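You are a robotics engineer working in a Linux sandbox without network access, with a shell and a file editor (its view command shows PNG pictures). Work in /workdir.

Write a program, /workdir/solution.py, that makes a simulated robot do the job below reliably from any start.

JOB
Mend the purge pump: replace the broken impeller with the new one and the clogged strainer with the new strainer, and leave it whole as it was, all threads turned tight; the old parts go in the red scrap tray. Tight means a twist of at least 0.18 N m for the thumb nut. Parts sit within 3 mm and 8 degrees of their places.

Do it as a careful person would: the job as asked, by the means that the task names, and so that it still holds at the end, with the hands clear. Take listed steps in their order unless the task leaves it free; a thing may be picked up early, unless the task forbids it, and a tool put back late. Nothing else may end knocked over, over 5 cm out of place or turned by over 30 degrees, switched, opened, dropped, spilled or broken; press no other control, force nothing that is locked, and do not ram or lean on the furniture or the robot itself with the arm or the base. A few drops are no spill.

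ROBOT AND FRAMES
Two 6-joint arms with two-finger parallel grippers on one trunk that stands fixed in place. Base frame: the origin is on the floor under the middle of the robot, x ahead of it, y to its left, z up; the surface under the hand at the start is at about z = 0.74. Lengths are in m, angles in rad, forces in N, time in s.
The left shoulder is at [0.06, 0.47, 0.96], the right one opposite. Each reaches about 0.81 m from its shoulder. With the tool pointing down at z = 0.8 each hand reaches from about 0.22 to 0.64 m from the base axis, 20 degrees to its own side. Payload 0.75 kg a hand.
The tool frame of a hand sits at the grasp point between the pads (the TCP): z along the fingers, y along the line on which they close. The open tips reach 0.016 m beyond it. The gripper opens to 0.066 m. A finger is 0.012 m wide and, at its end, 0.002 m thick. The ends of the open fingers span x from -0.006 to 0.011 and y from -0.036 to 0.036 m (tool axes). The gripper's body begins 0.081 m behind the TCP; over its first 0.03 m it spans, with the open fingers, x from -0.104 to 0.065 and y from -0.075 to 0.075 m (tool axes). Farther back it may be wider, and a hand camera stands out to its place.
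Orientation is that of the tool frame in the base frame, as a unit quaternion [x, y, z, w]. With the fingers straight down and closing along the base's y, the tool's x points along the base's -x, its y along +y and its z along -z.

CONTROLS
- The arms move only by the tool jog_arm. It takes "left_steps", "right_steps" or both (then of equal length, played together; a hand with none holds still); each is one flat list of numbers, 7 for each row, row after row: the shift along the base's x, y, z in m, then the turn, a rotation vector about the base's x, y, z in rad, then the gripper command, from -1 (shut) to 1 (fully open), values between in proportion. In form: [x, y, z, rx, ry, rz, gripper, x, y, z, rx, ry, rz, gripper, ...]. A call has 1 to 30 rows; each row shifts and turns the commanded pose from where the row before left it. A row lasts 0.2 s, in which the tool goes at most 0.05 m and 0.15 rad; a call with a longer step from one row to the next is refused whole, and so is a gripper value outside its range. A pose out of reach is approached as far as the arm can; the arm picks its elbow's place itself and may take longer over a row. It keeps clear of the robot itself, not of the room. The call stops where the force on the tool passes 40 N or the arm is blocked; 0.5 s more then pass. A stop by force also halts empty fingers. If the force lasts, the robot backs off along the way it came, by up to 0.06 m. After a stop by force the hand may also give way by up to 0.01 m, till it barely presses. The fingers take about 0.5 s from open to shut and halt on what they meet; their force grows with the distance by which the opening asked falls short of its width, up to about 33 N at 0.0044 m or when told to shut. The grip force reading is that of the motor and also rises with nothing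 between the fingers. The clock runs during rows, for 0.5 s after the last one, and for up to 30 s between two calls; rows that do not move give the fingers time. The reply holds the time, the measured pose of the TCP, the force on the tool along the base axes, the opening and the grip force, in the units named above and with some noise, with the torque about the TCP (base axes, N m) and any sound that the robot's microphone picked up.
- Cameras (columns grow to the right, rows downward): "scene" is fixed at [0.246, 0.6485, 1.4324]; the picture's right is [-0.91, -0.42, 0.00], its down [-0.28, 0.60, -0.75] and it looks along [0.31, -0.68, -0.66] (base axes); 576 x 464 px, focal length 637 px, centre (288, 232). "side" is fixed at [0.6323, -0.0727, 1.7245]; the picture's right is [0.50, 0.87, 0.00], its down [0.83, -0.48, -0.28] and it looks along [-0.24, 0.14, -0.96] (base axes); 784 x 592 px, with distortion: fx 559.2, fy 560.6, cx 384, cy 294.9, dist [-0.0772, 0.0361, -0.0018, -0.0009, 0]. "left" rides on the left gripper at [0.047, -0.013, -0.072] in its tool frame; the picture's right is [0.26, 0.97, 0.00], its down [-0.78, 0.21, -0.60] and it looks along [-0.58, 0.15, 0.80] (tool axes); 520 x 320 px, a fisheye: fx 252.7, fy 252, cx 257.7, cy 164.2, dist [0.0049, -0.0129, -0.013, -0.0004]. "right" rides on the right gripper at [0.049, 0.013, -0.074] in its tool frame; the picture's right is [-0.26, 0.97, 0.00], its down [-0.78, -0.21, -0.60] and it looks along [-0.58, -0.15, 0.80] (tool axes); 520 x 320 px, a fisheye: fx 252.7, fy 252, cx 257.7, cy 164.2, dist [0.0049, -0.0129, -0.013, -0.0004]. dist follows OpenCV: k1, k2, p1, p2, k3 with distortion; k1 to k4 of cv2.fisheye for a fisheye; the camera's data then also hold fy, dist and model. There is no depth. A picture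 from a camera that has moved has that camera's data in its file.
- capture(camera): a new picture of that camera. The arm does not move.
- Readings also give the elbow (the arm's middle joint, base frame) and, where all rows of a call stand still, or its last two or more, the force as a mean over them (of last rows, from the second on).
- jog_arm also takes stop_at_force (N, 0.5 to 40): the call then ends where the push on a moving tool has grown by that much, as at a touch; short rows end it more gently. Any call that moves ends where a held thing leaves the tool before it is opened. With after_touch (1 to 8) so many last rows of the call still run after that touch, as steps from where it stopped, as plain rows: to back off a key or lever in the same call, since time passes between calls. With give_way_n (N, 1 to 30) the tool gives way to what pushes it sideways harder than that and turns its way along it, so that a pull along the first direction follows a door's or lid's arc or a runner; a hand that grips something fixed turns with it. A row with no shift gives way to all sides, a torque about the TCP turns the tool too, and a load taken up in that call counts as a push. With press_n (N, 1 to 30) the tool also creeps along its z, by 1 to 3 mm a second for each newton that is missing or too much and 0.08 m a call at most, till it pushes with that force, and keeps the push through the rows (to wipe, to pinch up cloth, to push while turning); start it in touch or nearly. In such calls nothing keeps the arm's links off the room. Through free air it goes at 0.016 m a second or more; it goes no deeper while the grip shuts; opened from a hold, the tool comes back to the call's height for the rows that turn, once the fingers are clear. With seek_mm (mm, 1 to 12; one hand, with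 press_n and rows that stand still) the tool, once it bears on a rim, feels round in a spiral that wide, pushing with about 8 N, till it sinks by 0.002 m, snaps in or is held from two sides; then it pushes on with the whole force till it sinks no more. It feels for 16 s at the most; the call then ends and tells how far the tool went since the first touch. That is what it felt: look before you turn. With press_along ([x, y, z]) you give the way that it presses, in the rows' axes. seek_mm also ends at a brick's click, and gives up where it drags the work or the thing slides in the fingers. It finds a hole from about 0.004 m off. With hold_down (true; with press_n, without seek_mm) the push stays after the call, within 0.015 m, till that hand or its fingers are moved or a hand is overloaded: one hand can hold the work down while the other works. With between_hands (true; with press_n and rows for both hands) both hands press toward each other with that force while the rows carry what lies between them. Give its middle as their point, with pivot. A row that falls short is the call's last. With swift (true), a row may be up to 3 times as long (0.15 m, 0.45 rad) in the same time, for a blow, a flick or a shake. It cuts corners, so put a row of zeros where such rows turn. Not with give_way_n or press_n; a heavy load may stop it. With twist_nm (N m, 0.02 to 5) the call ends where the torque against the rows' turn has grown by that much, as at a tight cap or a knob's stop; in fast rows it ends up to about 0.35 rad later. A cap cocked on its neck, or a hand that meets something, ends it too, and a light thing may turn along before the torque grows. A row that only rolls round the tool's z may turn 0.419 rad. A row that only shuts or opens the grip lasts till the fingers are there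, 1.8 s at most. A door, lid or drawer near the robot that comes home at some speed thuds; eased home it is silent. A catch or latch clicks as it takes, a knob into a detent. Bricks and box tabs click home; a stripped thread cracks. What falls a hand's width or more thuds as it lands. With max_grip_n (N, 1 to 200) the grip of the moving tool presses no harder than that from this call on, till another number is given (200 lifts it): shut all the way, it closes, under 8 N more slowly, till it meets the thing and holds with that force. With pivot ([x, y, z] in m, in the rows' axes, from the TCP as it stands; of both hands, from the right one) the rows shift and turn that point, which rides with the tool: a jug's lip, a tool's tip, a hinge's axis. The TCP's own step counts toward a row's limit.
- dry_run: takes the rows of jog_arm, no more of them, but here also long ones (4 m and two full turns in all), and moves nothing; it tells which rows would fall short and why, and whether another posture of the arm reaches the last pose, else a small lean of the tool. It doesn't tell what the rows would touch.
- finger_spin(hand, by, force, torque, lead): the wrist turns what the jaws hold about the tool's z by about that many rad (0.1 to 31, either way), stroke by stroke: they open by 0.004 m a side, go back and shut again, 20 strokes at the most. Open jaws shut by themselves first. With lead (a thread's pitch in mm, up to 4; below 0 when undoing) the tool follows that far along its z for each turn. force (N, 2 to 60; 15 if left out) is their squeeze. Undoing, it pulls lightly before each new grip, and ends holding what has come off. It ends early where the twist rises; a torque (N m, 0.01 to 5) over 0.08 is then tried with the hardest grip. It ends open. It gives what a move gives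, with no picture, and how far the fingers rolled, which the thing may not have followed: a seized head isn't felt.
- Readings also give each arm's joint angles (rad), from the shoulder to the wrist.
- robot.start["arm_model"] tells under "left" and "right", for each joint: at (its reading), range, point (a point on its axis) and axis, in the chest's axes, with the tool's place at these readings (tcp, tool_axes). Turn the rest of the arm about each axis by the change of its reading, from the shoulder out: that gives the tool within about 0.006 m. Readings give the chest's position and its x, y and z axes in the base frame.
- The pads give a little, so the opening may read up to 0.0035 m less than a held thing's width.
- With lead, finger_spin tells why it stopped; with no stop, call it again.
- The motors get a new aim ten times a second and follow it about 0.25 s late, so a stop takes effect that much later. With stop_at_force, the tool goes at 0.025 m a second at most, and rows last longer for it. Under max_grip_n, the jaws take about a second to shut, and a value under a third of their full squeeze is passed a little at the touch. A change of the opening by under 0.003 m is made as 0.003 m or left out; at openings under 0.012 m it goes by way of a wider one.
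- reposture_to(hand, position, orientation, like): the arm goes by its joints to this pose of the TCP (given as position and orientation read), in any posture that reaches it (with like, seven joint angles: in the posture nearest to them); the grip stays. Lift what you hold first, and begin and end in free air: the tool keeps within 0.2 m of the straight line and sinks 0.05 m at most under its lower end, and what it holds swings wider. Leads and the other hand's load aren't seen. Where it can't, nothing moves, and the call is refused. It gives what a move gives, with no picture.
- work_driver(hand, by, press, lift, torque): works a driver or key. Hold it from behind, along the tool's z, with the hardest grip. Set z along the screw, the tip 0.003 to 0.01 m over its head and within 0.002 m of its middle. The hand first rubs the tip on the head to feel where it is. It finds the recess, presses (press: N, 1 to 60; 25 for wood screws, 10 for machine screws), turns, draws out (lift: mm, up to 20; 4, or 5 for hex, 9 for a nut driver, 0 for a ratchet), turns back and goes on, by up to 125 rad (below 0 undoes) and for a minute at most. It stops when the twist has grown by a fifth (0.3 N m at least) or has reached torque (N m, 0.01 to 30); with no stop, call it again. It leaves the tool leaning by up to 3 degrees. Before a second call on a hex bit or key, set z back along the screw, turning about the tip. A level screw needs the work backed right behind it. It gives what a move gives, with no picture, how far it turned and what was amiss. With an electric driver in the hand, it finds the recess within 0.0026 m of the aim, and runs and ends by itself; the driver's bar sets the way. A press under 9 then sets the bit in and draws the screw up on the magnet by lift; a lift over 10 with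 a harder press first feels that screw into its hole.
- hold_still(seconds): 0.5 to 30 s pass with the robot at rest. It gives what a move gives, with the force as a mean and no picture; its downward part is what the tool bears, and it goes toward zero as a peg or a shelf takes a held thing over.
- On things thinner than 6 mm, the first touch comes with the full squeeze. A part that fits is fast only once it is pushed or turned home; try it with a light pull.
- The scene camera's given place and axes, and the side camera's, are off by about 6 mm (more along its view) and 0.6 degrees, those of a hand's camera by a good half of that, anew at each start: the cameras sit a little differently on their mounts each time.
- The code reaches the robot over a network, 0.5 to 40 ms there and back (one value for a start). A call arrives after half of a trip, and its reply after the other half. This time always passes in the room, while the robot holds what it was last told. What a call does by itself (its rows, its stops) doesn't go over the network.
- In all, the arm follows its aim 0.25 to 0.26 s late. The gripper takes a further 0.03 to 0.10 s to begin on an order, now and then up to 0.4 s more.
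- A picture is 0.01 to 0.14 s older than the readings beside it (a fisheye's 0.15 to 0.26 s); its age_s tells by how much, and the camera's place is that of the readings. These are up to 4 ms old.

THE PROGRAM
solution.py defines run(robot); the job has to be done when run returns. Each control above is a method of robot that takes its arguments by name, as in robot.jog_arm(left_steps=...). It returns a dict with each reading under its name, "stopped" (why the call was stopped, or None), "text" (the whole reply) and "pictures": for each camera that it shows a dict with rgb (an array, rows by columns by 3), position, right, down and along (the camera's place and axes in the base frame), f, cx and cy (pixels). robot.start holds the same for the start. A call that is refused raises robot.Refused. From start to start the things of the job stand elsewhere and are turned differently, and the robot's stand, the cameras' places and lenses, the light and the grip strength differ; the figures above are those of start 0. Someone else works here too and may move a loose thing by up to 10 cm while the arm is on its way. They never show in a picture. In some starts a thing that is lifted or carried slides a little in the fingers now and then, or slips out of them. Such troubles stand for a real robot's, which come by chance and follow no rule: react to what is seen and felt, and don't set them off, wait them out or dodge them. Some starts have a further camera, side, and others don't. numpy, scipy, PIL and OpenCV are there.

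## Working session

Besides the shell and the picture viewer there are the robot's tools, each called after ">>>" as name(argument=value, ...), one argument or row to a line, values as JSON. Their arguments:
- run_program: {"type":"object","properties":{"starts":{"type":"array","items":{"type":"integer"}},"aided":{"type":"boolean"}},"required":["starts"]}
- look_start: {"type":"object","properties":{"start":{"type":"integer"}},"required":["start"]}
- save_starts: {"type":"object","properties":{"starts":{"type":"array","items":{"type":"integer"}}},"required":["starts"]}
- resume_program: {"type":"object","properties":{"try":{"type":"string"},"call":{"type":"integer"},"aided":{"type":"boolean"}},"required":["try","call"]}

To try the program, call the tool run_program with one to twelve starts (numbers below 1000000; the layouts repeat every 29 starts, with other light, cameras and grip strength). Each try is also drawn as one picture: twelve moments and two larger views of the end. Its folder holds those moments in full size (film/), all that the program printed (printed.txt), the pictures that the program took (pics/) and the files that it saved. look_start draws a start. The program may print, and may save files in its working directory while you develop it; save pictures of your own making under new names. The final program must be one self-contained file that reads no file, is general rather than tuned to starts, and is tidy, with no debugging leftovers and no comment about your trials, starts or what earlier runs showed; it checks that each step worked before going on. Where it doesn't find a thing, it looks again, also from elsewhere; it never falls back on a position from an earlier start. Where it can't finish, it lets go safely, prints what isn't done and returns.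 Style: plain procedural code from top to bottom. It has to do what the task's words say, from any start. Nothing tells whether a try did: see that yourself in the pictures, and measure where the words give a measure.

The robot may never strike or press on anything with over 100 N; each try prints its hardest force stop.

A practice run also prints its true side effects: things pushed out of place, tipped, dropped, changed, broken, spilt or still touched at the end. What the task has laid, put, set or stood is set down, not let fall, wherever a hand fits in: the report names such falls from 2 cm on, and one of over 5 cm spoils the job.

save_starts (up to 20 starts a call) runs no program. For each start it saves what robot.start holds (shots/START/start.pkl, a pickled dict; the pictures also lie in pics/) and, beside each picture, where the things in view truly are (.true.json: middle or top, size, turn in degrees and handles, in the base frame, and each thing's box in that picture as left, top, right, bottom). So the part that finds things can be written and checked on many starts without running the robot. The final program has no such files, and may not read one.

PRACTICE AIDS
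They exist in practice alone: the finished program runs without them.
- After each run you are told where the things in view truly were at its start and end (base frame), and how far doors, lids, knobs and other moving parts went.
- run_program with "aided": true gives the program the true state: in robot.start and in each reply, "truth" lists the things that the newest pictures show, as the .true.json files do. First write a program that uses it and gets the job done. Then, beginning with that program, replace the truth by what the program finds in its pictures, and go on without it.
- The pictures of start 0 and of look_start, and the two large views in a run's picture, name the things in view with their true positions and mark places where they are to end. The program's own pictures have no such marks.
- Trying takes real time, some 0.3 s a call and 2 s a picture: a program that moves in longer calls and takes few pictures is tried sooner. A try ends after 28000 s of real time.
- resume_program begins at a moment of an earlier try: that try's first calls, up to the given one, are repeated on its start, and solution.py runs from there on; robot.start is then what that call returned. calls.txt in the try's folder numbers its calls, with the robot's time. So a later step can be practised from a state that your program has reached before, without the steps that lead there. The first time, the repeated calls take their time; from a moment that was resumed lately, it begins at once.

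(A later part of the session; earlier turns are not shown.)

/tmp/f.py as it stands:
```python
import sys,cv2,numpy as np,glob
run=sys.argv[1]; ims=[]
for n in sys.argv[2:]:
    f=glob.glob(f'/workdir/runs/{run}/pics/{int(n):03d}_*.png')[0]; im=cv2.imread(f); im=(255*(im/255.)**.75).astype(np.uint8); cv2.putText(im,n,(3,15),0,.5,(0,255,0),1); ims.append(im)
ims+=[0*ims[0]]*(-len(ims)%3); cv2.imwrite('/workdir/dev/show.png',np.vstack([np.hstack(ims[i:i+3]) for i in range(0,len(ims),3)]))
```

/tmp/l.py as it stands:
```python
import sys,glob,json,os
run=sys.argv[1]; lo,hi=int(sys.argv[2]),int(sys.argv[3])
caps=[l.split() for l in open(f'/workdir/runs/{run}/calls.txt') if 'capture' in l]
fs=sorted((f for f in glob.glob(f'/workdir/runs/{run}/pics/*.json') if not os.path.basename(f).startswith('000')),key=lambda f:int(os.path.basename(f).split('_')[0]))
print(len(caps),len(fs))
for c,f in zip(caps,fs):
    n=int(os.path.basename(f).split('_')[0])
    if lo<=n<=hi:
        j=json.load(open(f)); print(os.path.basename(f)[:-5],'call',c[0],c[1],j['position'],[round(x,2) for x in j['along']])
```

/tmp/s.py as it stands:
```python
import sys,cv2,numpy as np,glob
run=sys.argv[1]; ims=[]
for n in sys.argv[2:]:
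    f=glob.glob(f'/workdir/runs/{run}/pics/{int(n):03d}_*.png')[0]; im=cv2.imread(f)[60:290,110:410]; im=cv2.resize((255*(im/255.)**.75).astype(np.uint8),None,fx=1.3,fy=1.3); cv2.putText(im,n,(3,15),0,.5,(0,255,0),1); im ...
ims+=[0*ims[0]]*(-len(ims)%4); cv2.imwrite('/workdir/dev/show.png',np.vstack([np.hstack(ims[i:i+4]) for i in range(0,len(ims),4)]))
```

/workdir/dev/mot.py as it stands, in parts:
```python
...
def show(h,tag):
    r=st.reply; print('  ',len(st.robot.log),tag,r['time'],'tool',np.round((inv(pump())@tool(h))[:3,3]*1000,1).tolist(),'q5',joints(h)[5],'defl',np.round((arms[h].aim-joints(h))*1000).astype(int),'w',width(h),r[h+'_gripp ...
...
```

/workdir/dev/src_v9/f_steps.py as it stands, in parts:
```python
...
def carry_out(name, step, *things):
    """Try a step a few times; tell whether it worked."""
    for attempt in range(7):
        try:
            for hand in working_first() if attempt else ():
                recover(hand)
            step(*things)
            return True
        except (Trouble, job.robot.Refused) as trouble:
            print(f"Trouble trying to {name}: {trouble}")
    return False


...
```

View /workdir/dev/show.png

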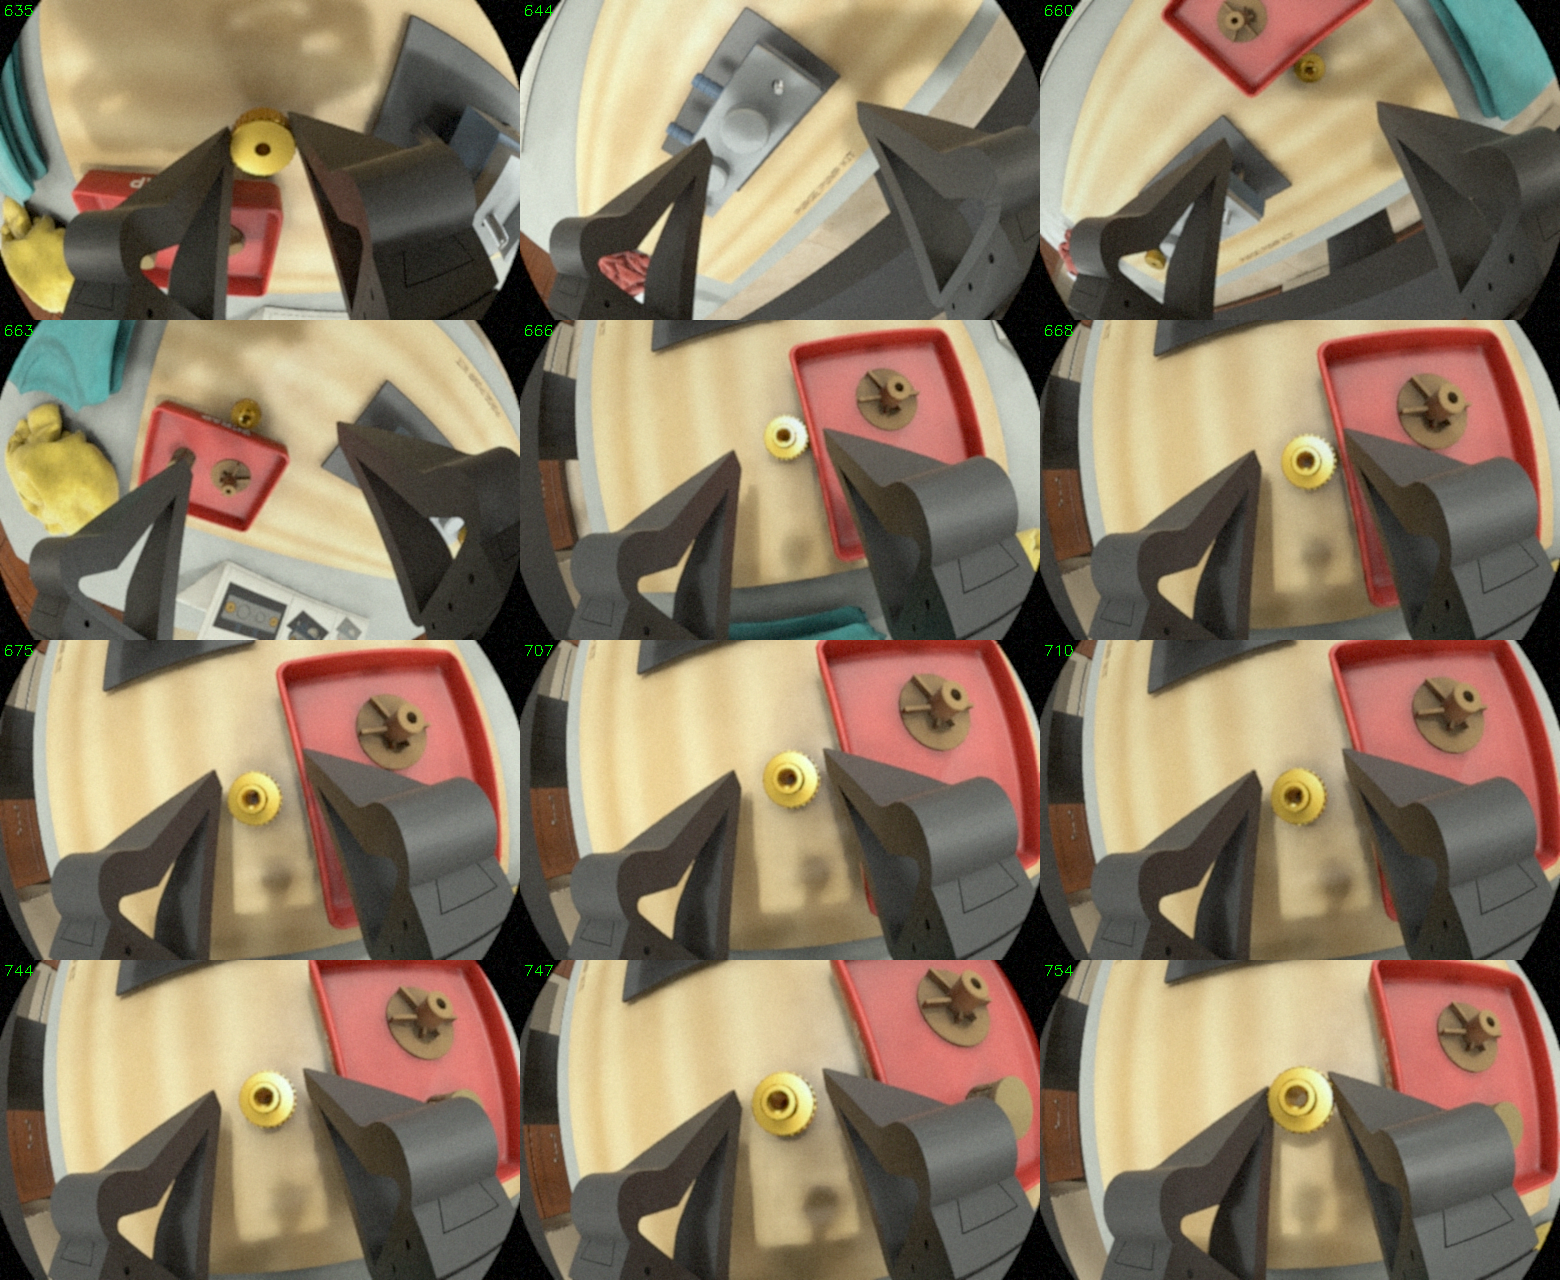

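```bash
cd /workdir; python3 /tmp/l.py 036_start139 600 720 | cut -c1-90
```

```text
254 254
601_left call 548 872.8 [0.4052, 0.2057, 1.0465] [0.59, 0.15, -0.79]
605_right call 551 884.5 [0.4993, -0.1655, 0.9645] [-0.48, 0.38, -0.8]
607_right call 553 893.1 [0.3824, -0.1643, 0.9644] [0.52, 0.31, -0.8]
609_right call 555 901.3 [0.4746, -0.1952, 0.8836] [-0.27, 0.76, -0.59]
611_right call 557 902.8 [0.4716, -0.1876, 0.8469] [-0.28, 0.75, -0.6]
614_right call 560 905.8 [0.4728, -0.1882, 0.8321] [-0.27, 0.75, -0.61]
619_right call 565 912.7 [0.4723, -0.1906, 0.853] [-0.28, 0.74, -0.61]
633_right call 578 939.3 [0.194, -0.229, 1.1216] [0.58, -0.12, -0.81]
635_right call 580 942.2 [0.2847, -0.0579, 1.1204] [0.57, -0.12, -0.81]
637_right call 582 944.9 [0.4043, -0.2114, 1.1219] [0.58, -0.12, -0.81]
640_left call 585 950.8 [0.1936, 0.2227, 1.1222] [0.58, 0.14, -0.8]
642_left call 587 953.6 [0.2844, 0.0553, 1.1215] [0.58, 0.15, -0.8]
644_left call 589 956.3 [0.406, 0.2064, 1.1207] [0.59, 0.15, -0.79]
647_right call 592 965.3 [0.3059, -0.0172, 0.9665] [0.17, -0.55, -0.82]
649_right call 594 973.2 [0.2826, -0.1336, 0.9639] [0.45, 0.41, -0.79]
652_right call 596 982.5 [0.3182, -0.0461, 0.9074] [0.2, -0.48, -0.86]
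654_right call 598 983.9 [0.3153, -0.044, 0.8782] [0.2, -0.48, -0.85]
657_right call 601 987.5 [0.3166, -0.0449, 0.8548] [0.2, -0.5, -0.84]
662_right call 606 994.3 [0.3155, -0.0436, 0.8797] [0.2, -0.49, -0.85]
673_right call 617 1017.5 [0.4896, -0.105, 0.9862] [-0.55, 0.26, -0.79]
675_right call 619 1024.4 [0.1933, -0.2268, 1.0962] [0.58, -0.12, -0.81]
677_right call 621 1027.2 [0.2834, -0.0588, 1.0953] [0.57, -0.12, -0.81]
679_right call 623 1030.0 [0.405, -0.211, 1.0939] [0.58, -0.12, -0.81]
683_left call 626 1035.8 [0.1925, 0.2255, 1.096] [0.58, 0.15, -0.8]
685_left call 628 1038.6 [0.283, 0.0529, 1.0989] [0.58, 0.15, -0.8]
687_left call 630 1041.4 [0.4052, 0.2052, 1.0975] [0.59, 0.15, -0.8]
690_right call 633 1052.3 [0.4385, -0.3534, 0.9564] [-0.36, 0.49, -0.79]
693_right call 636 1061.1 [0.3251, -0.321, 0.9561] [0.59, 0.15, -0.8]
696_right call 639 1070.8 [0.4778, -0.1665, 0.9719] [-0.49, 0.36, -0.79]
698_right call 641 1079.0 [0.362, -0.1695, 0.9726] [0.51, 0.32, -0.8]
700_right call 643 1087.1 [0.45, -0.3038, 0.9658] [-0.4, 0.45, -0.79]
703_right call 645 1095.6 [0.3328, -0.284, 0.9659] [0.57, 0.21, -0.79]
705_right call 647 1104.2 [0.591, -0.2615, 0.9678] [-0.37, 0.48, -0.79]
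707_right call 649 1112.7 [0.4773, -0.2347, 0.968] [0.59, 0.18, -0.79]
710_left call 652 1124.6 [0.5187, 0.3071, 0.9617] [-0.26, 0.51, -0.82]
713_left call 655 1134.4 [0.4217, 0.3726, 0.9568] [0.62, 0.04, -0.78]
716_left call 658 1143.1 [0.3065, -0.0259, 0.9736] [0.17, 0.55, -0.82]
718_left call 660 1151.3 [0.2852, 0.0885, 0.973] [0.46, -0.41, -0.78]
```

```bash
cd /workdir; python3 /tmp/l.py 036_start139 560 601 | cut -c1-90; python3 /tmp/f.py 036_start139 607 614 619 633 649 657 662 673 677;  sed -n 604,618p runs/036_start139/calls.txt | tr '\n' ';'
```

```text
254 254
567_left call 515 817.7 [0.3321, 0.0246, 0.9257] [0.59, 0.06, -0.81]
571_right call 519 828.2 [0.4138, -0.1675, 0.9012] [0.59, 0.16, -0.79]
573_right call 521 829.7 [0.415, -0.166, 0.8709] [0.58, 0.15, -0.8]
575_right call 523 832.0 [0.4159, -0.1653, 0.8512] [0.58, 0.15, -0.8]
580_right call 527 836.0 [0.4158, -0.1668, 0.8611] [0.58, 0.15, -0.8]
588_right call 535 848.7 [0.4877, -0.1054, 0.9858] [-0.55, 0.26, -0.8]
590_right call 537 855.8 [0.194, -0.2275, 1.0454] [0.57, -0.12, -0.81]
592_right call 539 858.5 [0.2865, -0.0596, 1.0428] [0.57, -0.12, -0.81]
594_right call 541 861.3 [0.4058, -0.2089, 1.0441] [0.58, -0.12, -0.81]
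597_left call 544 867.2 [0.193, 0.2251, 1.046] [0.58, 0.14, -0.8]
599_left call 546 870.0 [0.2813, 0.0534, 1.0481] [0.58, 0.14, -0.8]
601_left call 548 872.8 [0.4052, 0.2057, 1.0465] [0.59, 0.15, -0.79]
604 992.4 s jog_arm;605 994.3 s jog_arm;606 994.3 s capture;607 995.8 s jog_arm;608 997.7 s jog_arm;609 998.8 s jog_arm;610 1007.2 s jog_arm;611 1007.9 s jog_arm;612 1009.2 s jog_arm;613 1010.3 s jog_arm;614 1011.0 s jog_arm;615 1012.2 s jog_arm;616 1017.5 s jog_arm;617 1017.5 s capture;618 1024.4 s jog_arm;
```

View /workdir/dev/show.png

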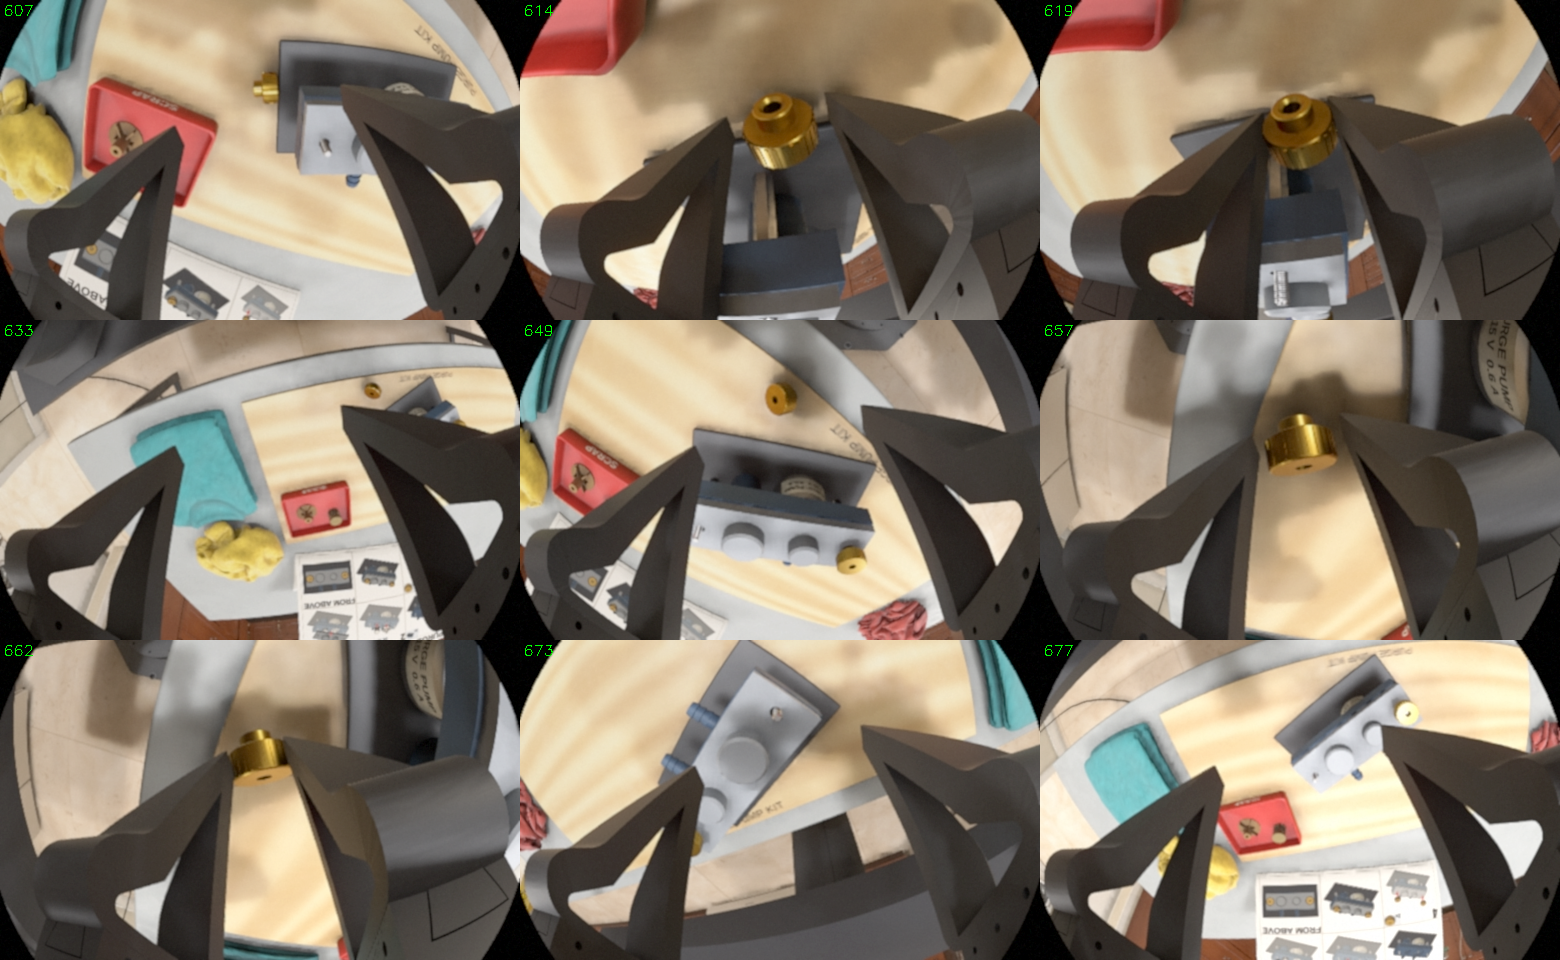

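```bash
cd /workdir; python3 - <<'E'
import cv2,numpy as np,glob
ims=[]
for n in (580,619,654,657,662,575):
    f=glob.glob(f'runs/036_start139/pics/{n}_*.png')[0]; im=cv2.imread(f)[70:190,180:340]; im=cv2.resize((255*(im/255.)**.6).astype(np.uint8),None,fx=3,fy=3,interpolation=cv2.INTER_CUBIC); cv2.putText(im,str(n),(3,15),0,.5,(0,255,0),1); ims.append(im)
cv2.imwrite('dev/show.png',np.vstack([np.hstack(ims[:3]),np.hstack(ims[3:])]))
E
cat src/b_vision.py | sed -n 1,135p
```

```text
# ---------------------------------------------------------------- cameras

def pixels(picture, points):
    """Where points, given in a hand camera's frame, lie in its picture."""
    radius = np.hypot(points[..., 0], points[..., 1]) + 1e-12
    angle = np.arctan2(radius, points[..., 2])
    k1, k2, k3, k4 = picture["dist"]
    a2 = np.minimum(angle * angle, 1.7)
    scale = angle * (1 + a2 * (k1 + a2 * (k2 + a2 * (k3 + a2 * k4)))) / radius
    return np.stack([picture["cx"] + picture["f"] * points[..., 0] * scale,
                     picture["cy"] + picture["fy"] * points[..., 1] * scale], -1)


def sample(image, spots):
    spots = spots.astype(np.float32)
    return cv2.remap(image, spots[..., 0], spots[..., 1], cv2.INTER_LINEAR,
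                     borderMode=cv2.BORDER_REPLICATE)


def view_of(picture):
    """A picture with its brightness and warmth, and the pixels that count."""
    soft = cv2.GaussianBlur(picture["rgb"].astype(np.float32), (0, 0), 0.7)
    clear = np.zeros(soft.shape[:2], np.uint8)
    clear[2:-2, 2:-2] = 1
    rows, columns = np.indices(clear.shape)
    clear[np.hypot(columns - picture["cx"], rows - picture["cy"]) > 1.037 * picture["f"]] = 0
    return SimpleNamespace(picture=picture, clear=clear, rgb=soft,
                           tones=np.dstack([soft.mean(2), soft[..., 0] - soft[..., 2]]))


def without(view, frame, hulls):
    """The view, less what these convex hulls cover of it."""
    covered = np.zeros_like(view.clear)
    for hull in hulls:
        points = apply(inv(view.pose) @ frame, hull)
        if points[:, 2].min() > 0:
            corners = np.round(pixels(view.picture, points)).astype(np.int32)
            cv2.fillConvexPoly(covered, cv2.convexHull(corners), 1)
    covered = cv2.dilate(covered, np.ones((7, 7), np.uint8))
    return altered(view, clear=view.clear * (1 - covered))


def snap(hand):
    view = view_of(job.robot.capture(camera=hand)["pictures"][hand])
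    view.pose, view.wood = tool(hand) @ mount(hand), arms[hand].wood
    return without(view, view.pose @ inv(arms[hand].mount), finger_hulls(width(hand)))


# ---------------------------------------------------------------- shapes

# The ranges of brightness and of warmth; where two do not overlap, their edge has a known sign.
PAINT = {
    "any": (0, 255, -2, 2), "dark": (0, 39, -2, 2), "well": (0, 49, -2, 2),
    "wood": (90, 255, 0.25, 0.7), "plate": (10, 85, -0.12, 0.1), "steel": (0, 255, -0.1, 0.3),
    "blue": (10, 110, -0.7, -0.13), "deck": (50, 170, -0.7, -0.13), "flank": (10, 49, -0.7, -0.13),
    "grey": (75, 220, -0.25, 0.03), "shade": (30, 74, -0.2, 0.2),
    "brass": (40, 255, 0.1, 2), "knurl": (20, 200, 0.4, 2), "red": (20, 89, 0.8, 2),
    "white": (171, 255, -0.1, 0.2), "ivory": (40, 170, -0.1, 0.6),
    "brown": (40, 89, 0.1, 2), "grime": (20, 89, 0.1, 2),
}


def box(x, y, half_x, half_y, low, high, top="any", side="any", lines="tbv"):
    """An upright solid. The lines that show are those at its top, its bottom, or vertical."""
    return SimpleNamespace(round=False, middle=np.array([x, y]), half=np.array([half_x, half_y]),
                           low=low, high=high, top=top, side=side, lines=lines)


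def drum(x, radius, low, high, top="any", side="any", lines="tbv"):
    return altered(box(x, 0, radius, radius, low, high, top, side, lines), round=True)


def hole(x, radius, height, paint="dark"):
    return drum(x, radius, height - 0.002, height + 1e-5, paint, paint, "t")


def hole_beneath(x, radius):
    return drum(x, radius, -1e-5, 0.001, "dark", "dark", "")


def shifted(solids, x, y, z):
    return [altered(solid, middle=solid.middle + [x, y], low=solid.low + z, high=solid.high + z)
            for solid in solids]


def impeller_shape(top, side):
    return [drum(0, 0.021, 0, 0.002, top, side, "t"), drum(0, 0.0069, 0, 0.026, top, side, "t"),
            hole(0, 0.0025, 0.026), hole_beneath(0, 0.0025)]


def strainer_shape(top, side):
    return [drum(0, 0.012, 0, 0.028, top, side)]


NUT = [drum(0, 0.013, 0.0077, 0.0185, "brass", "knurl"), hole(0, 0.0028, 0.0185),
       drum(0, 0.006, 0, 0.0077, "brass", "knurl", "bv"), hole_beneath(0, 0.0035)]
COVER = [box(0, 0, 0.08, 0.027, 0, 0.008, "grey", "shade", "t"),
         drum(-0.022, 0.0133, 0.008, 0.0215, "grey", "shade", "bv"),
         drum(-0.022, 0.0115, 0.008, 0.023, "grey", "shade", "t"),
         drum(0.029, 0.0174, 0.008, 0.0215, "grey", "shade", "bv"),
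         drum(0.029, 0.0156, 0.008, 0.023, "grey", "shade", "t"),
         hole_beneath(-0.022, 0.009), hole_beneath(0.029, 0.013)]
TRAY = [box(0, 0, 0.065, 0.055, 0, 0.025, "red", "red", "tb")]
TRAY_WALLS = [box(0.063 * x, 0.053 * y, 0.002 if x else 0.065, 0.002 if y else 0.055, 0, 0.025)
              for x, y in ((-1, 0), (1, 0), (0, -1), (0, 1))]
PUMP_BASE = [box(0, 0, 0.0914, 0.0544, 0.0042, 0.0072, "plate", "plate", "tb"),
             drum(-0.022, 0.024, 0, 0.0455, "any", "any", ""),
             drum(0.028, 0.016, 0, 0.0455, "blue", "blue", ""),
             box(-0.022, 0.04, 0.006, 0.014, 0.05, 0.063, "any", "any", ""),
             box(0.022, 0.04, 0.006, 0.014, 0.05, 0.063, "any", "any", ""),
             drum(-STUD, 0.0026, 0.066, 0.088, "steel", "steel", ""),
             drum(STUD, 0.0026, 0.066, 0.088, "steel", "steel", "")]
PUMP_SHUT = [box(0, 0, 0.0795, 0.0284, 0.0455, 0.069, "blue", "blue", "bv")]
PUMP_OPEN = [box(0, 0, 0.0795, 0.0286, 0.046, 0.066, "deck", "flank"),
             hole(-0.0215, 0.0225, 0.066, "well"), hole(0.029, 0.013, 0.066, "well")]


def pump_shape():
    """The pump with the parts that are on it now."""
    solids = PUMP_BASE + (PUMP_SHUT if job.cover.where == "pump" else PUMP_OPEN)
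    for part in job.parts:
        if part.where == "pump":
            solids = solids + shifted(part.shape, *np.add(part.seat, [*part.aside, part.rise]))
    return solids


def hulls_of(solids):
    """Convex pieces, short enough to stay convex in a fisheye's picture."""
    hulls, angles = [], np.linspace(0, 2 * np.pi, 24, endpoint=False)
    strips = [list(product((x, x + 0.25), (-1, -0.5, 0, 0.5, 1))) for x in np.arange(-1, 1, 0.25)]
    for solid in solids:
        rings = [np.c_[np.cos(angles), np.sin(angles)]] if solid.round else strips
        hulls += [[(*spot, z) for spot in solid.middle + solid.half * ring
                   for z in (solid.low, solid.high)] for ring in rings]
    return hulls
```

View /workdir/dev/show.png

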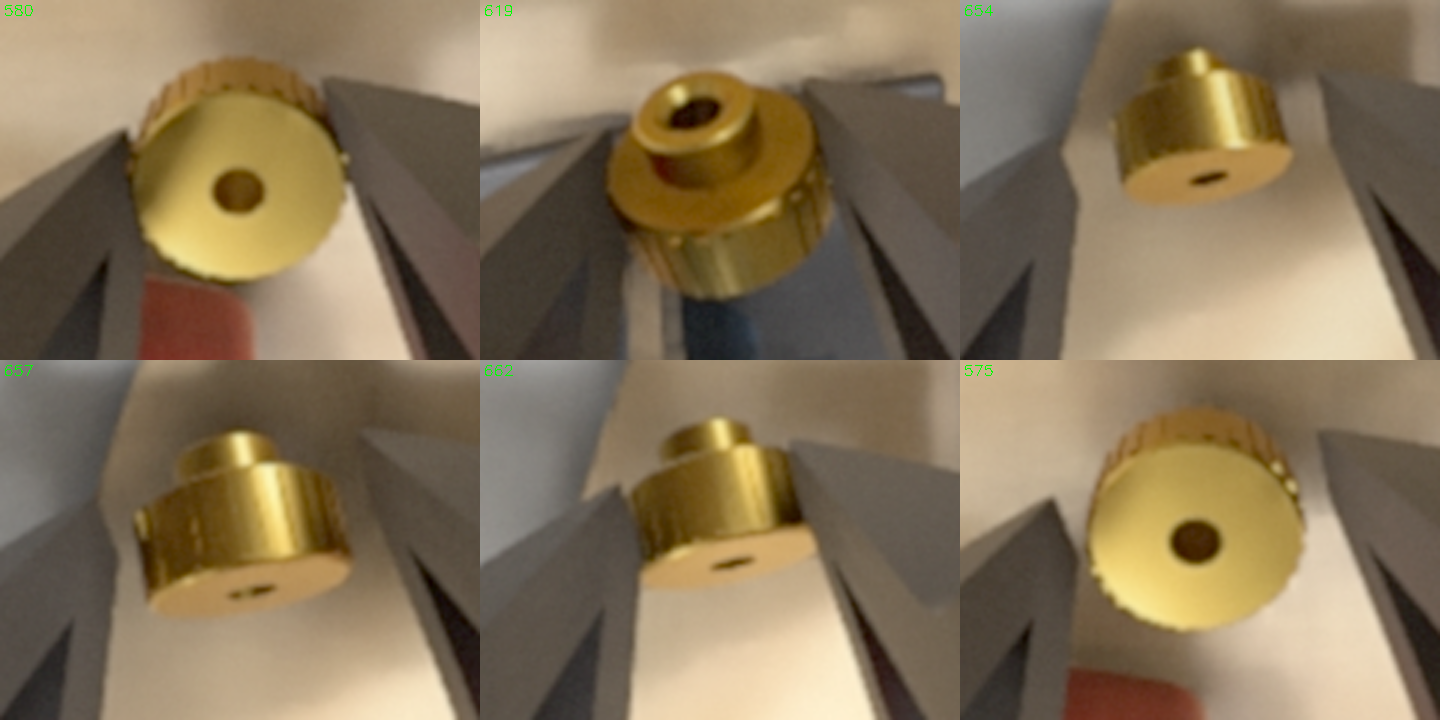

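```bash
cd /workdir; for d in runs/0{18,19,20,21,22,28,36}_*; do f=$d/printed.txt; [ -f $d/out.txt ] && f=$d/out.txt; grep -h "^Trouble" $f | grep -E "left the tool|no longer" | sed -E 's/Trouble trying to //; s/\(.* hand\).*//' | uniq -c | sed "s|^|$(basename $d)|"; done; python3 /tmp/l.py 036_start142 170 290 | cut -c1-90
```

```text
018_start20      5 test: the right arm stopped in row 3 
018_start27      5 test: the left arm stopped in row 3 
021_start3      1 take off the left nut: the left arm stopped in row 4 
022_start112      1 put the broken impeller in the tray: the right arm stopped in row 7 
022_start113      1 screw the right nut tight: the right arm stopped in row 7 
022_start120      1 take off the right nut: the right arm stopped in row 7 
028_start128      1 take off the left nut: the left arm stopped in row 6 
028_start129      1 fit the cover: the right arm stopped in row 5 
028_start130      1 take off the right nut: the right arm stopped in row 7 
028_start130      4 take off the right nut: the right arm stopped in row 5 
028_start130      1 fit the cover: the cover is no longer between the fingers
028_start130      1 fit the cover: the left arm stopped in row 1 
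036_start138      1 screw the right nut tight: the right arm stopped in row 7 
036_start139      1 screw the right nut tight: the right arm stopped in row 5 
036_start139      1 screw the right nut tight: the right arm stopped in row 19 
036_start142      1 take off the right nut: the right arm stopped in row 5 
146 146
179_left call 148 256.9 [0.3275, 0.0295, 0.9258] [0.61, 0.1, -0.79]
183_left call 152 262.3 [0.3266, 0.0313, 0.9411] [0.62, 0.09, -0.78]
187_left call 155 270.6 [0.3793, 0.2352, 0.8871] [0.57, -0.16, -0.81]
193_left call 161 276.8 [0.3755, 0.2369, 0.8774] [0.58, -0.16, -0.8]
198_right call 165 288.6 [0.4919, -0.1056, 0.9704] [-0.57, 0.27, -0.78]
200_right call 167 290.2 [0.4949, -0.1055, 0.943] [-0.57, 0.27, -0.77]
202_right call 169 292.9 [0.496, -0.1043, 0.921] [-0.58, 0.26, -0.77]
211_right call 177 307.6 [0.4974, -0.1038, 0.9248] [-0.58, 0.26, -0.77]
225_right call 190 330.1 [0.4951, -0.1046, 0.9236] [-0.57, 0.27, -0.77]
240_right call 203 352.6 [0.4956, -0.1054, 0.9233] [-0.58, 0.27, -0.77]
251_right call 213 371.2 [0.496, -0.1053, 0.9252] [-0.57, 0.27, -0.77]
262_right call 223 390.1 [0.4955, -0.1042, 0.9262] [-0.57, 0.28, -0.78]
279_right call 239 416.5 [0.4948, -0.1064, 0.9701] [-0.57, 0.26, -0.77]
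281_right call 241 418.1 [0.4924, -0.1085, 0.9467] [-0.57, 0.26, -0.78]
284_right call 244 421.5 [0.4934, -0.1073, 0.9254] [-0.58, 0.26, -0.77]
```

```bash
cd /workdir; awk 'NR>=212 && NR<=300 {printf "%s:%.1f%s ", $1, $2-p, ($4=="capture"?"C":"")} {p=$2}' runs/036_start142/calls.txt; echo; python3 /tmp/l.py 036_start142 262 360 | cut -c1-90
```

```text
212:1.5 213:0.0C 214:3.3 215:1.5 216:2.3 217:1.5 218:2.7 219:1.5 220:2.9 221:1.7 222:1.5 223:0.0C 224:1.6 225:2.7 226:1.5 227:2.9 228:1.6 229:2.6 230:1.5 231:2.6 232:2.3 233:0.7 234:0.9 235:1.7 236:0.7 237:1.1 238:2.0 239:0.0C 240:1.6 241:0.0C 242:1.5 243:1.9 244:0.0C 245:1.5 246:0.9 247:1.9 248:2.0 249:0.7 250:0.9 251:0.7 252:1.7 253:0.7 254:1.1 255:1.5 256:0.0C 257:1.6 258:0.0C 259:1.5 260:2.2 261:0.0C 262:2.6 263:1.5 264:2.9 265:1.5 266:1.4 267:0.0C 268:1.7 269:2.7 270:1.5 271:2.9 272:1.5 273:3.0 274:1.5 275:2.5 276:1.5 277:1.5 278:0.0C 279:1.5 280:1.9 281:1.9 282:0.0C 283:4.3 284:5.9 285:0.0C 286:1.7 287:1.3 288:0.7 289:0.9 290:1.5 291:0.0C 292:2.1 293:2.4 294:0.0C 295:1.5 296:0.0C 297:2.4 298:0.0C 299:1.5 300:0.9 
146 146
262_right call 223 390.1 [0.4955, -0.1042, 0.9262] [-0.57, 0.28, -0.78]
279_right call 239 416.5 [0.4948, -0.1064, 0.9701] [-0.57, 0.26, -0.77]
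281_right call 241 418.1 [0.4924, -0.1085, 0.9467] [-0.57, 0.26, -0.78]
284_right call 244 421.5 [0.4934, -0.1073, 0.9254] [-0.58, 0.26, -0.77]
297_right call 256 435.1 [0.494, -0.1082, 0.9779] [-0.57, 0.28, -0.78]
299_right call 258 436.7 [0.4882, -0.1097, 0.95] [-0.57, 0.28, -0.78]
302_right call 261 440.4 [0.4895, -0.1093, 0.9269] [-0.58, 0.26, -0.78]
308_right call 267 450.3 [0.4892, -0.1099, 0.9283] [-0.56, 0.29, -0.78]
320_right call 278 470.6 [0.489, -0.1112, 0.9294] [-0.56, 0.28, -0.78]
324_right call 282 475.9 [0.4882, -0.1124, 0.9484] [-0.56, 0.29, -0.78]
328_right call 285 486.1 [0.3558, -0.1856, 0.8943] [0.55, 0.14, -0.82]
334_right call 291 492.2 [0.3605, -0.1847, 0.8857] [0.53, 0.12, -0.84]
337_right call 294 496.7 [0.3756, -0.0636, 0.967] [0.6, 0.13, -0.79]
339_right call 296 498.2 [0.3746, -0.066, 0.9413] [0.6, 0.13, -0.79]
341_right call 298 500.6 [0.3762, -0.0643, 0.9212] [0.59, 0.12, -0.8]
349_right call 305 510.7 [0.376, -0.0657, 0.9517] [0.6, 0.12, -0.79]
352_right call 308 516.9 [0.2567, -0.1841, 0.8953] [0.56, -0.21, -0.8]
358_right call 314 523.3 [0.2574, -0.1821, 0.8837] [0.56, -0.2, -0.8]
```

```bash
cd /workdir; for d in runs/0{21,22,28,36}_*; do f=$d/printed.txt; [ -f $d/out.txt ] && f=$d/out.txt; grep -h "^Trouble" $f | grep -vE "left the tool|no longer" | sed -E 's/Trouble trying to //; s/\(.* hand\).*//' | uniq -c | sed "s|^|$(basename $d)|"; done; ls runs/022_start113; grep -E "stroke| nut " runs/022_start114/out.txt | head -32 | cut -c1-150
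```

```text
021_start103      1 find the pump and the parts: the new impeller is not to be seen
021_start104      1 fit the new strainer: the new strainer does not show where it was
021_start105      1 fit the cover: the pump does not show where it was
021_start3      4 take off the left nut: the left nut is not to be seen
022_start112      4 put the broken impeller in the tray: the broken impeller is not to be seen
022_start113      1 fit the cover: the cover does not go into its seat
022_start113      4 screw the right nut tight: the right nut is not to be seen
022_start115      1 screw the left nut tight: the left nut does not show where it was
022_start120      4 take off the right nut: the right nut is not to be seen
022_start122      1 screw the left nut tight: the left nut does not show where it was
028_start126      1 screw the right nut tight: the right arm fell short
028_start131      7 screw the left nut tight: the left arm fell short
036_start138      2 screw the right nut tight: the right arm stopped in row 3 
036_start139      5 screw the right nut tight: the right nut is not to be seen
036_start140      1 screw the right nut tight: the right nut does not show where it was
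036_start142      1 take off the right nut: the right nut does not come free
036_start146      1 fit the cover: the cover does not go into its seat
036_start146      1 screw the right nut tight: the fingers did not close on the right nut
calls.txt
film
film.png
pics
printed.txt
solution.pygrep: runs/022_start114/out.txt: No such file or directory
```

```bash
cd /workdir; python3 /tmp/s.py 036_start142 211 225 240 251 262 284 302 308 320 324 279 297
```

```text
(no output)
```

View /workdir/dev/show.png

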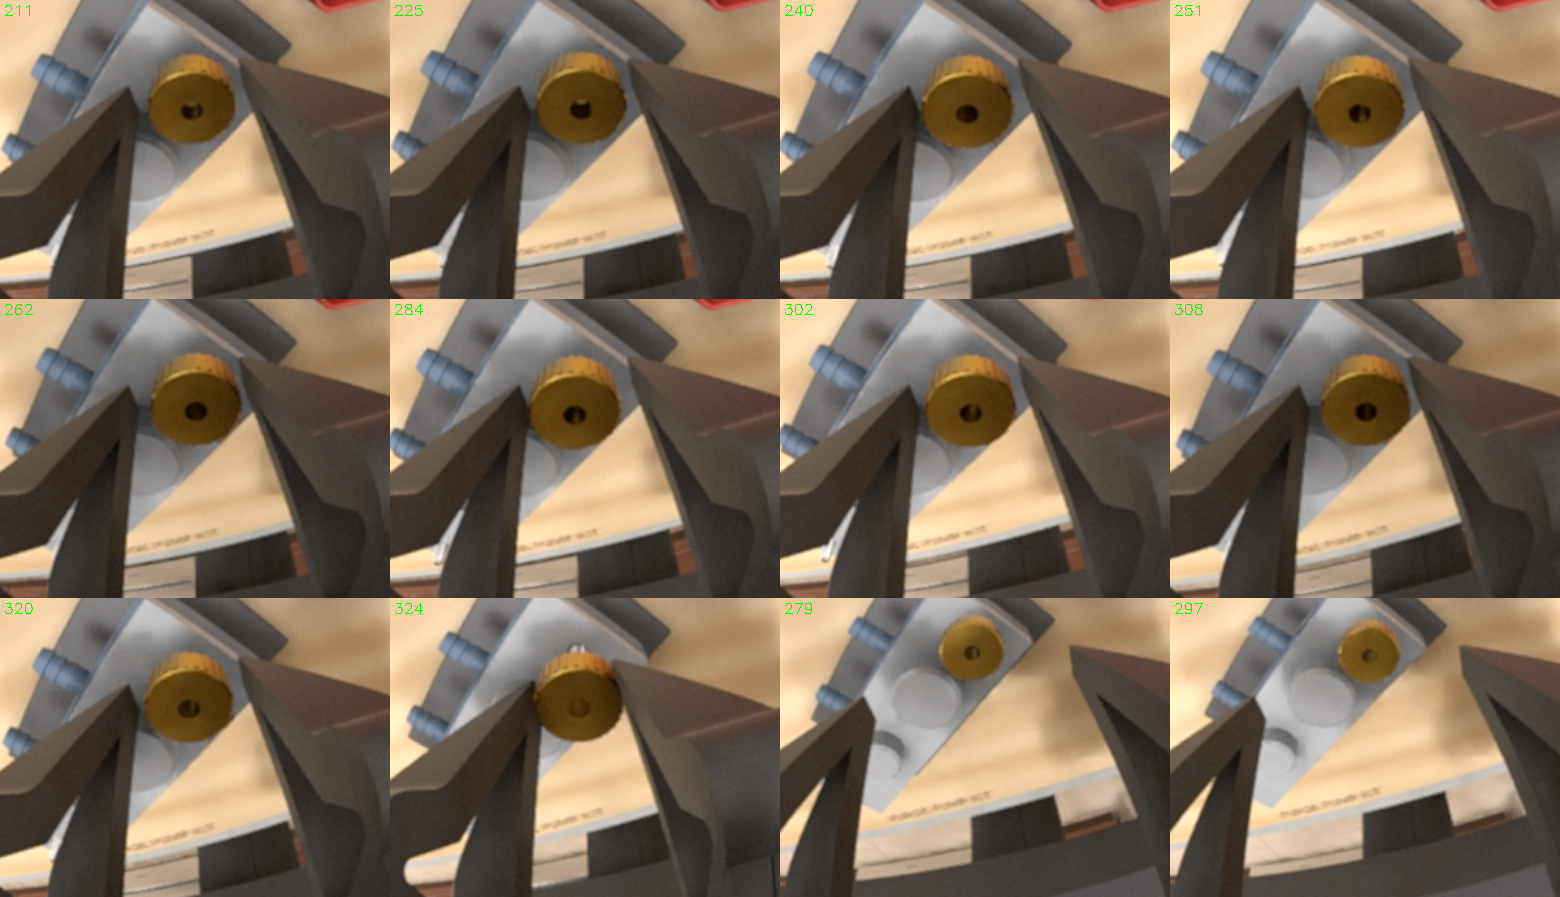

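```bash
cd /workdir; python3 /tmp/l.py 036_start146 440 800 | cut -c1-90 | awk '{print $1,$3,$4,$5,$6,$7,$8,$9,$10}' | tr -d '[],' 
```

```text
146        
441_left 393 644.0 0.4364 0.0767 0.848 0.51 0.41 -0.76
448_left 399 650.2 0.4358 0.0758 0.8555 0.5 0.41 -0.76
451_left 402 654.7 0.3457 0.0031 0.9666 0.39 0.5 -0.77
453_left 404 657.4 0.3232 -0.0214 0.9449 0.36 0.49 -0.8
458_left 409 662.7 0.3231 -0.0224 0.9371 0.35 0.5 -0.79
460_left 411 664.8 0.322 -0.0223 0.9402 0.35 0.5 -0.79
470_left 421 675.8 0.324 -0.0226 0.9237 0.34 0.49 -0.8
472_left 423 678.6 0.3223 -0.0213 0.941 0.35 0.48 -0.8
477_left 427 682.9 0.3235 -0.0224 0.9377 0.34 0.49 -0.8
479_left 429 685.2 0.323 -0.0219 0.9415 0.34 0.49 -0.8
483_left 433 689.5 0.324 -0.0229 0.9383 0.35 0.49 -0.8
485_left 435 691.6 0.3234 -0.0214 0.9436 0.35 0.49 -0.8
492_left 442 699.4 0.3231 -0.0238 0.9233 0.34 0.5 -0.8
494_left 444 702.1 0.3222 -0.0215 0.9419 0.35 0.49 -0.8
498_left 448 706.4 0.3237 -0.0224 0.9372 0.35 0.49 -0.8
503_left 452 716.4 0.3991 0.2472 0.8934 0.59 -0.14 -0.79
514_left 463 729.9 0.3977 0.2534 0.9033 0.6 -0.2 -0.77
516_left 465 731.5 0.3977 0.2523 0.8742 0.6 -0.2 -0.77
519_left 468 735.0 0.3974 0.2521 0.8499 0.59 -0.2 -0.78
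522_left 471 737.9 0.3966 0.2529 0.8599 0.59 -0.19 -0.79
525_left 474 743.8 0.3472 0.0052 0.9665 0.39 0.48 -0.79
527_left 476 746.6 0.3206 -0.0191 0.9491 0.37 0.46 -0.81
533_left 482 753.2 0.321 -0.0203 0.9379 0.37 0.47 -0.8
536_left 484 755.4 0.3202 -0.0196 0.9426 0.37 0.47 -0.8
542_left 490 761.9 0.3207 -0.0232 0.9152 0.37 0.49 -0.79
547_left 495 769.8 0.3144 0.296 0.8982 0.6 -0.21 -0.77
549_left 497 771.3 0.314 0.2971 0.8693 0.59 -0.21 -0.78
552_left 500 774.8 0.3135 0.298 0.8476 0.58 -0.2 -0.79
555_left 503 777.8 0.3129 0.298 0.8584 0.58 -0.19 -0.79
558_left 506 783.1 0.2672 0.034 0.9624 0.6 0.16 -0.79
560_left 508 785.2 0.2667 0.0366 0.9444 0.61 0.16 -0.78
565_left 513 790.4 0.2677 0.0352 0.9268 0.59 0.17 -0.79
569_left 517 793.9 0.2676 0.0344 0.9271 0.59 0.16 -0.79
583_left 530 816.1 0.2666 0.037 0.9255 0.62 0.15 -0.77
595_left 542 837.5 0.2665 0.0378 0.9262 0.61 0.15 -0.78
609_left 555 859.3 0.2671 0.0373 0.9251 0.61 0.15 -0.78
622_left 568 881.3 0.267 0.0378 0.9259 0.6 0.15 -0.78
635_left 580 902.3 0.2675 0.0379 0.9223 0.6 0.15 -0.79
653_left 598 920.4 0.2655 0.0386 0.9197 0.62 0.15 -0.77
657_right 602 930.2 0.3327 -0.2034 0.9027 0.5 0.3 -0.81
660_right 604 931.7 0.3319 -0.2033 0.873 0.5 0.31 -0.81
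663_right 607 935.1 0.3324 -0.2029 0.8508 0.49 0.3 -0.82
667_right 611 939.0 0.3315 -0.2038 0.8606 0.49 0.3 -0.82
670_right 614 946.9 0.4595 -0.0495 0.9661 -0.59 0.08 -0.8
672_right 616 949.0 0.4633 -0.048 0.9471 -0.6 0.08 -0.79
678_right 622 955.1 0.4517 -0.0745 0.9302 -0.46 0.37 -0.81
682_right 626 958.7 0.4652 -0.0477 0.9295 -0.61 0.05 -0.79
695_right 639 980.4 0.4618 -0.0488 0.9293 -0.6 0.08 -0.79
707_right 650 1000.9 0.4618 -0.0476 0.9308 -0.6 0.08 -0.79
720_right 663 1023.2 0.4632 -0.0483 0.9266 -0.6 0.08 -0.8
732_right 674 1043.0 0.4637 -0.0479 0.9273 -0.6 0.08 -0.8
744_right 686 1064.0 0.4644 -0.0469 0.9254 -0.6 0.07 -0.8
770_right 711 1090.0 0.4636 -0.0459 0.9723 -0.6 0.07 -0.79
772_right 713 1091.6 0.4622 -0.0535 0.942 -0.6 0.07 -0.79
775_right 716 1095.1 0.4624 -0.0518 0.922 -0.62 0.06 -0.78
777_right 718 1096.8 0.4615 -0.0553 0.9224 -0.61 0.1 -0.79
782_right 723 1102.1 0.4624 -0.0561 0.9228 -0.61 0.11 -0.79
792_left 733 1122.4 0.2842 0.0752 0.9343 0.56 -0.48 -0.67
794_left 735 1124.2 0.2838 0.0783 0.9169 0.56 -0.48 -0.67
797_left 738 1128.2 0.2847 0.0774 0.8837 0.55 -0.47 -0.69
```

```bash
cd /workdir; python3 /tmp/s.py 036_start146 448 453 458 470 477 492 533 542 744 770 775 782; awk 'NR>=686 && NR<=726 {printf "%s:%.1f%s ", $1, $2-p, ($4=="capture"?"C":"")} {p=$2}' runs/036_start146/calls.txt
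```

```text
686:0.0C 687:1.7 688:1.2 689:1.5 690:0.7 691:0.8 692:0.8 693:0.8 694:0.7 695:0.7 696:2.5 697:0.7 698:0.8 699:0.7 700:0.7 701:0.7 702:0.7 703:0.8 704:2.8 705:0.7 706:0.9 707:1.8 708:0.7 709:1.1 710:1.5 711:0.0C 712:1.6 713:0.0C 714:1.6 715:1.9 716:0.0C 717:1.7 718:0.0C 719:2.3 720:0.7 721:0.7 722:1.6 723:0.0C 724:1.7 725:1.1 726:1.1 
```

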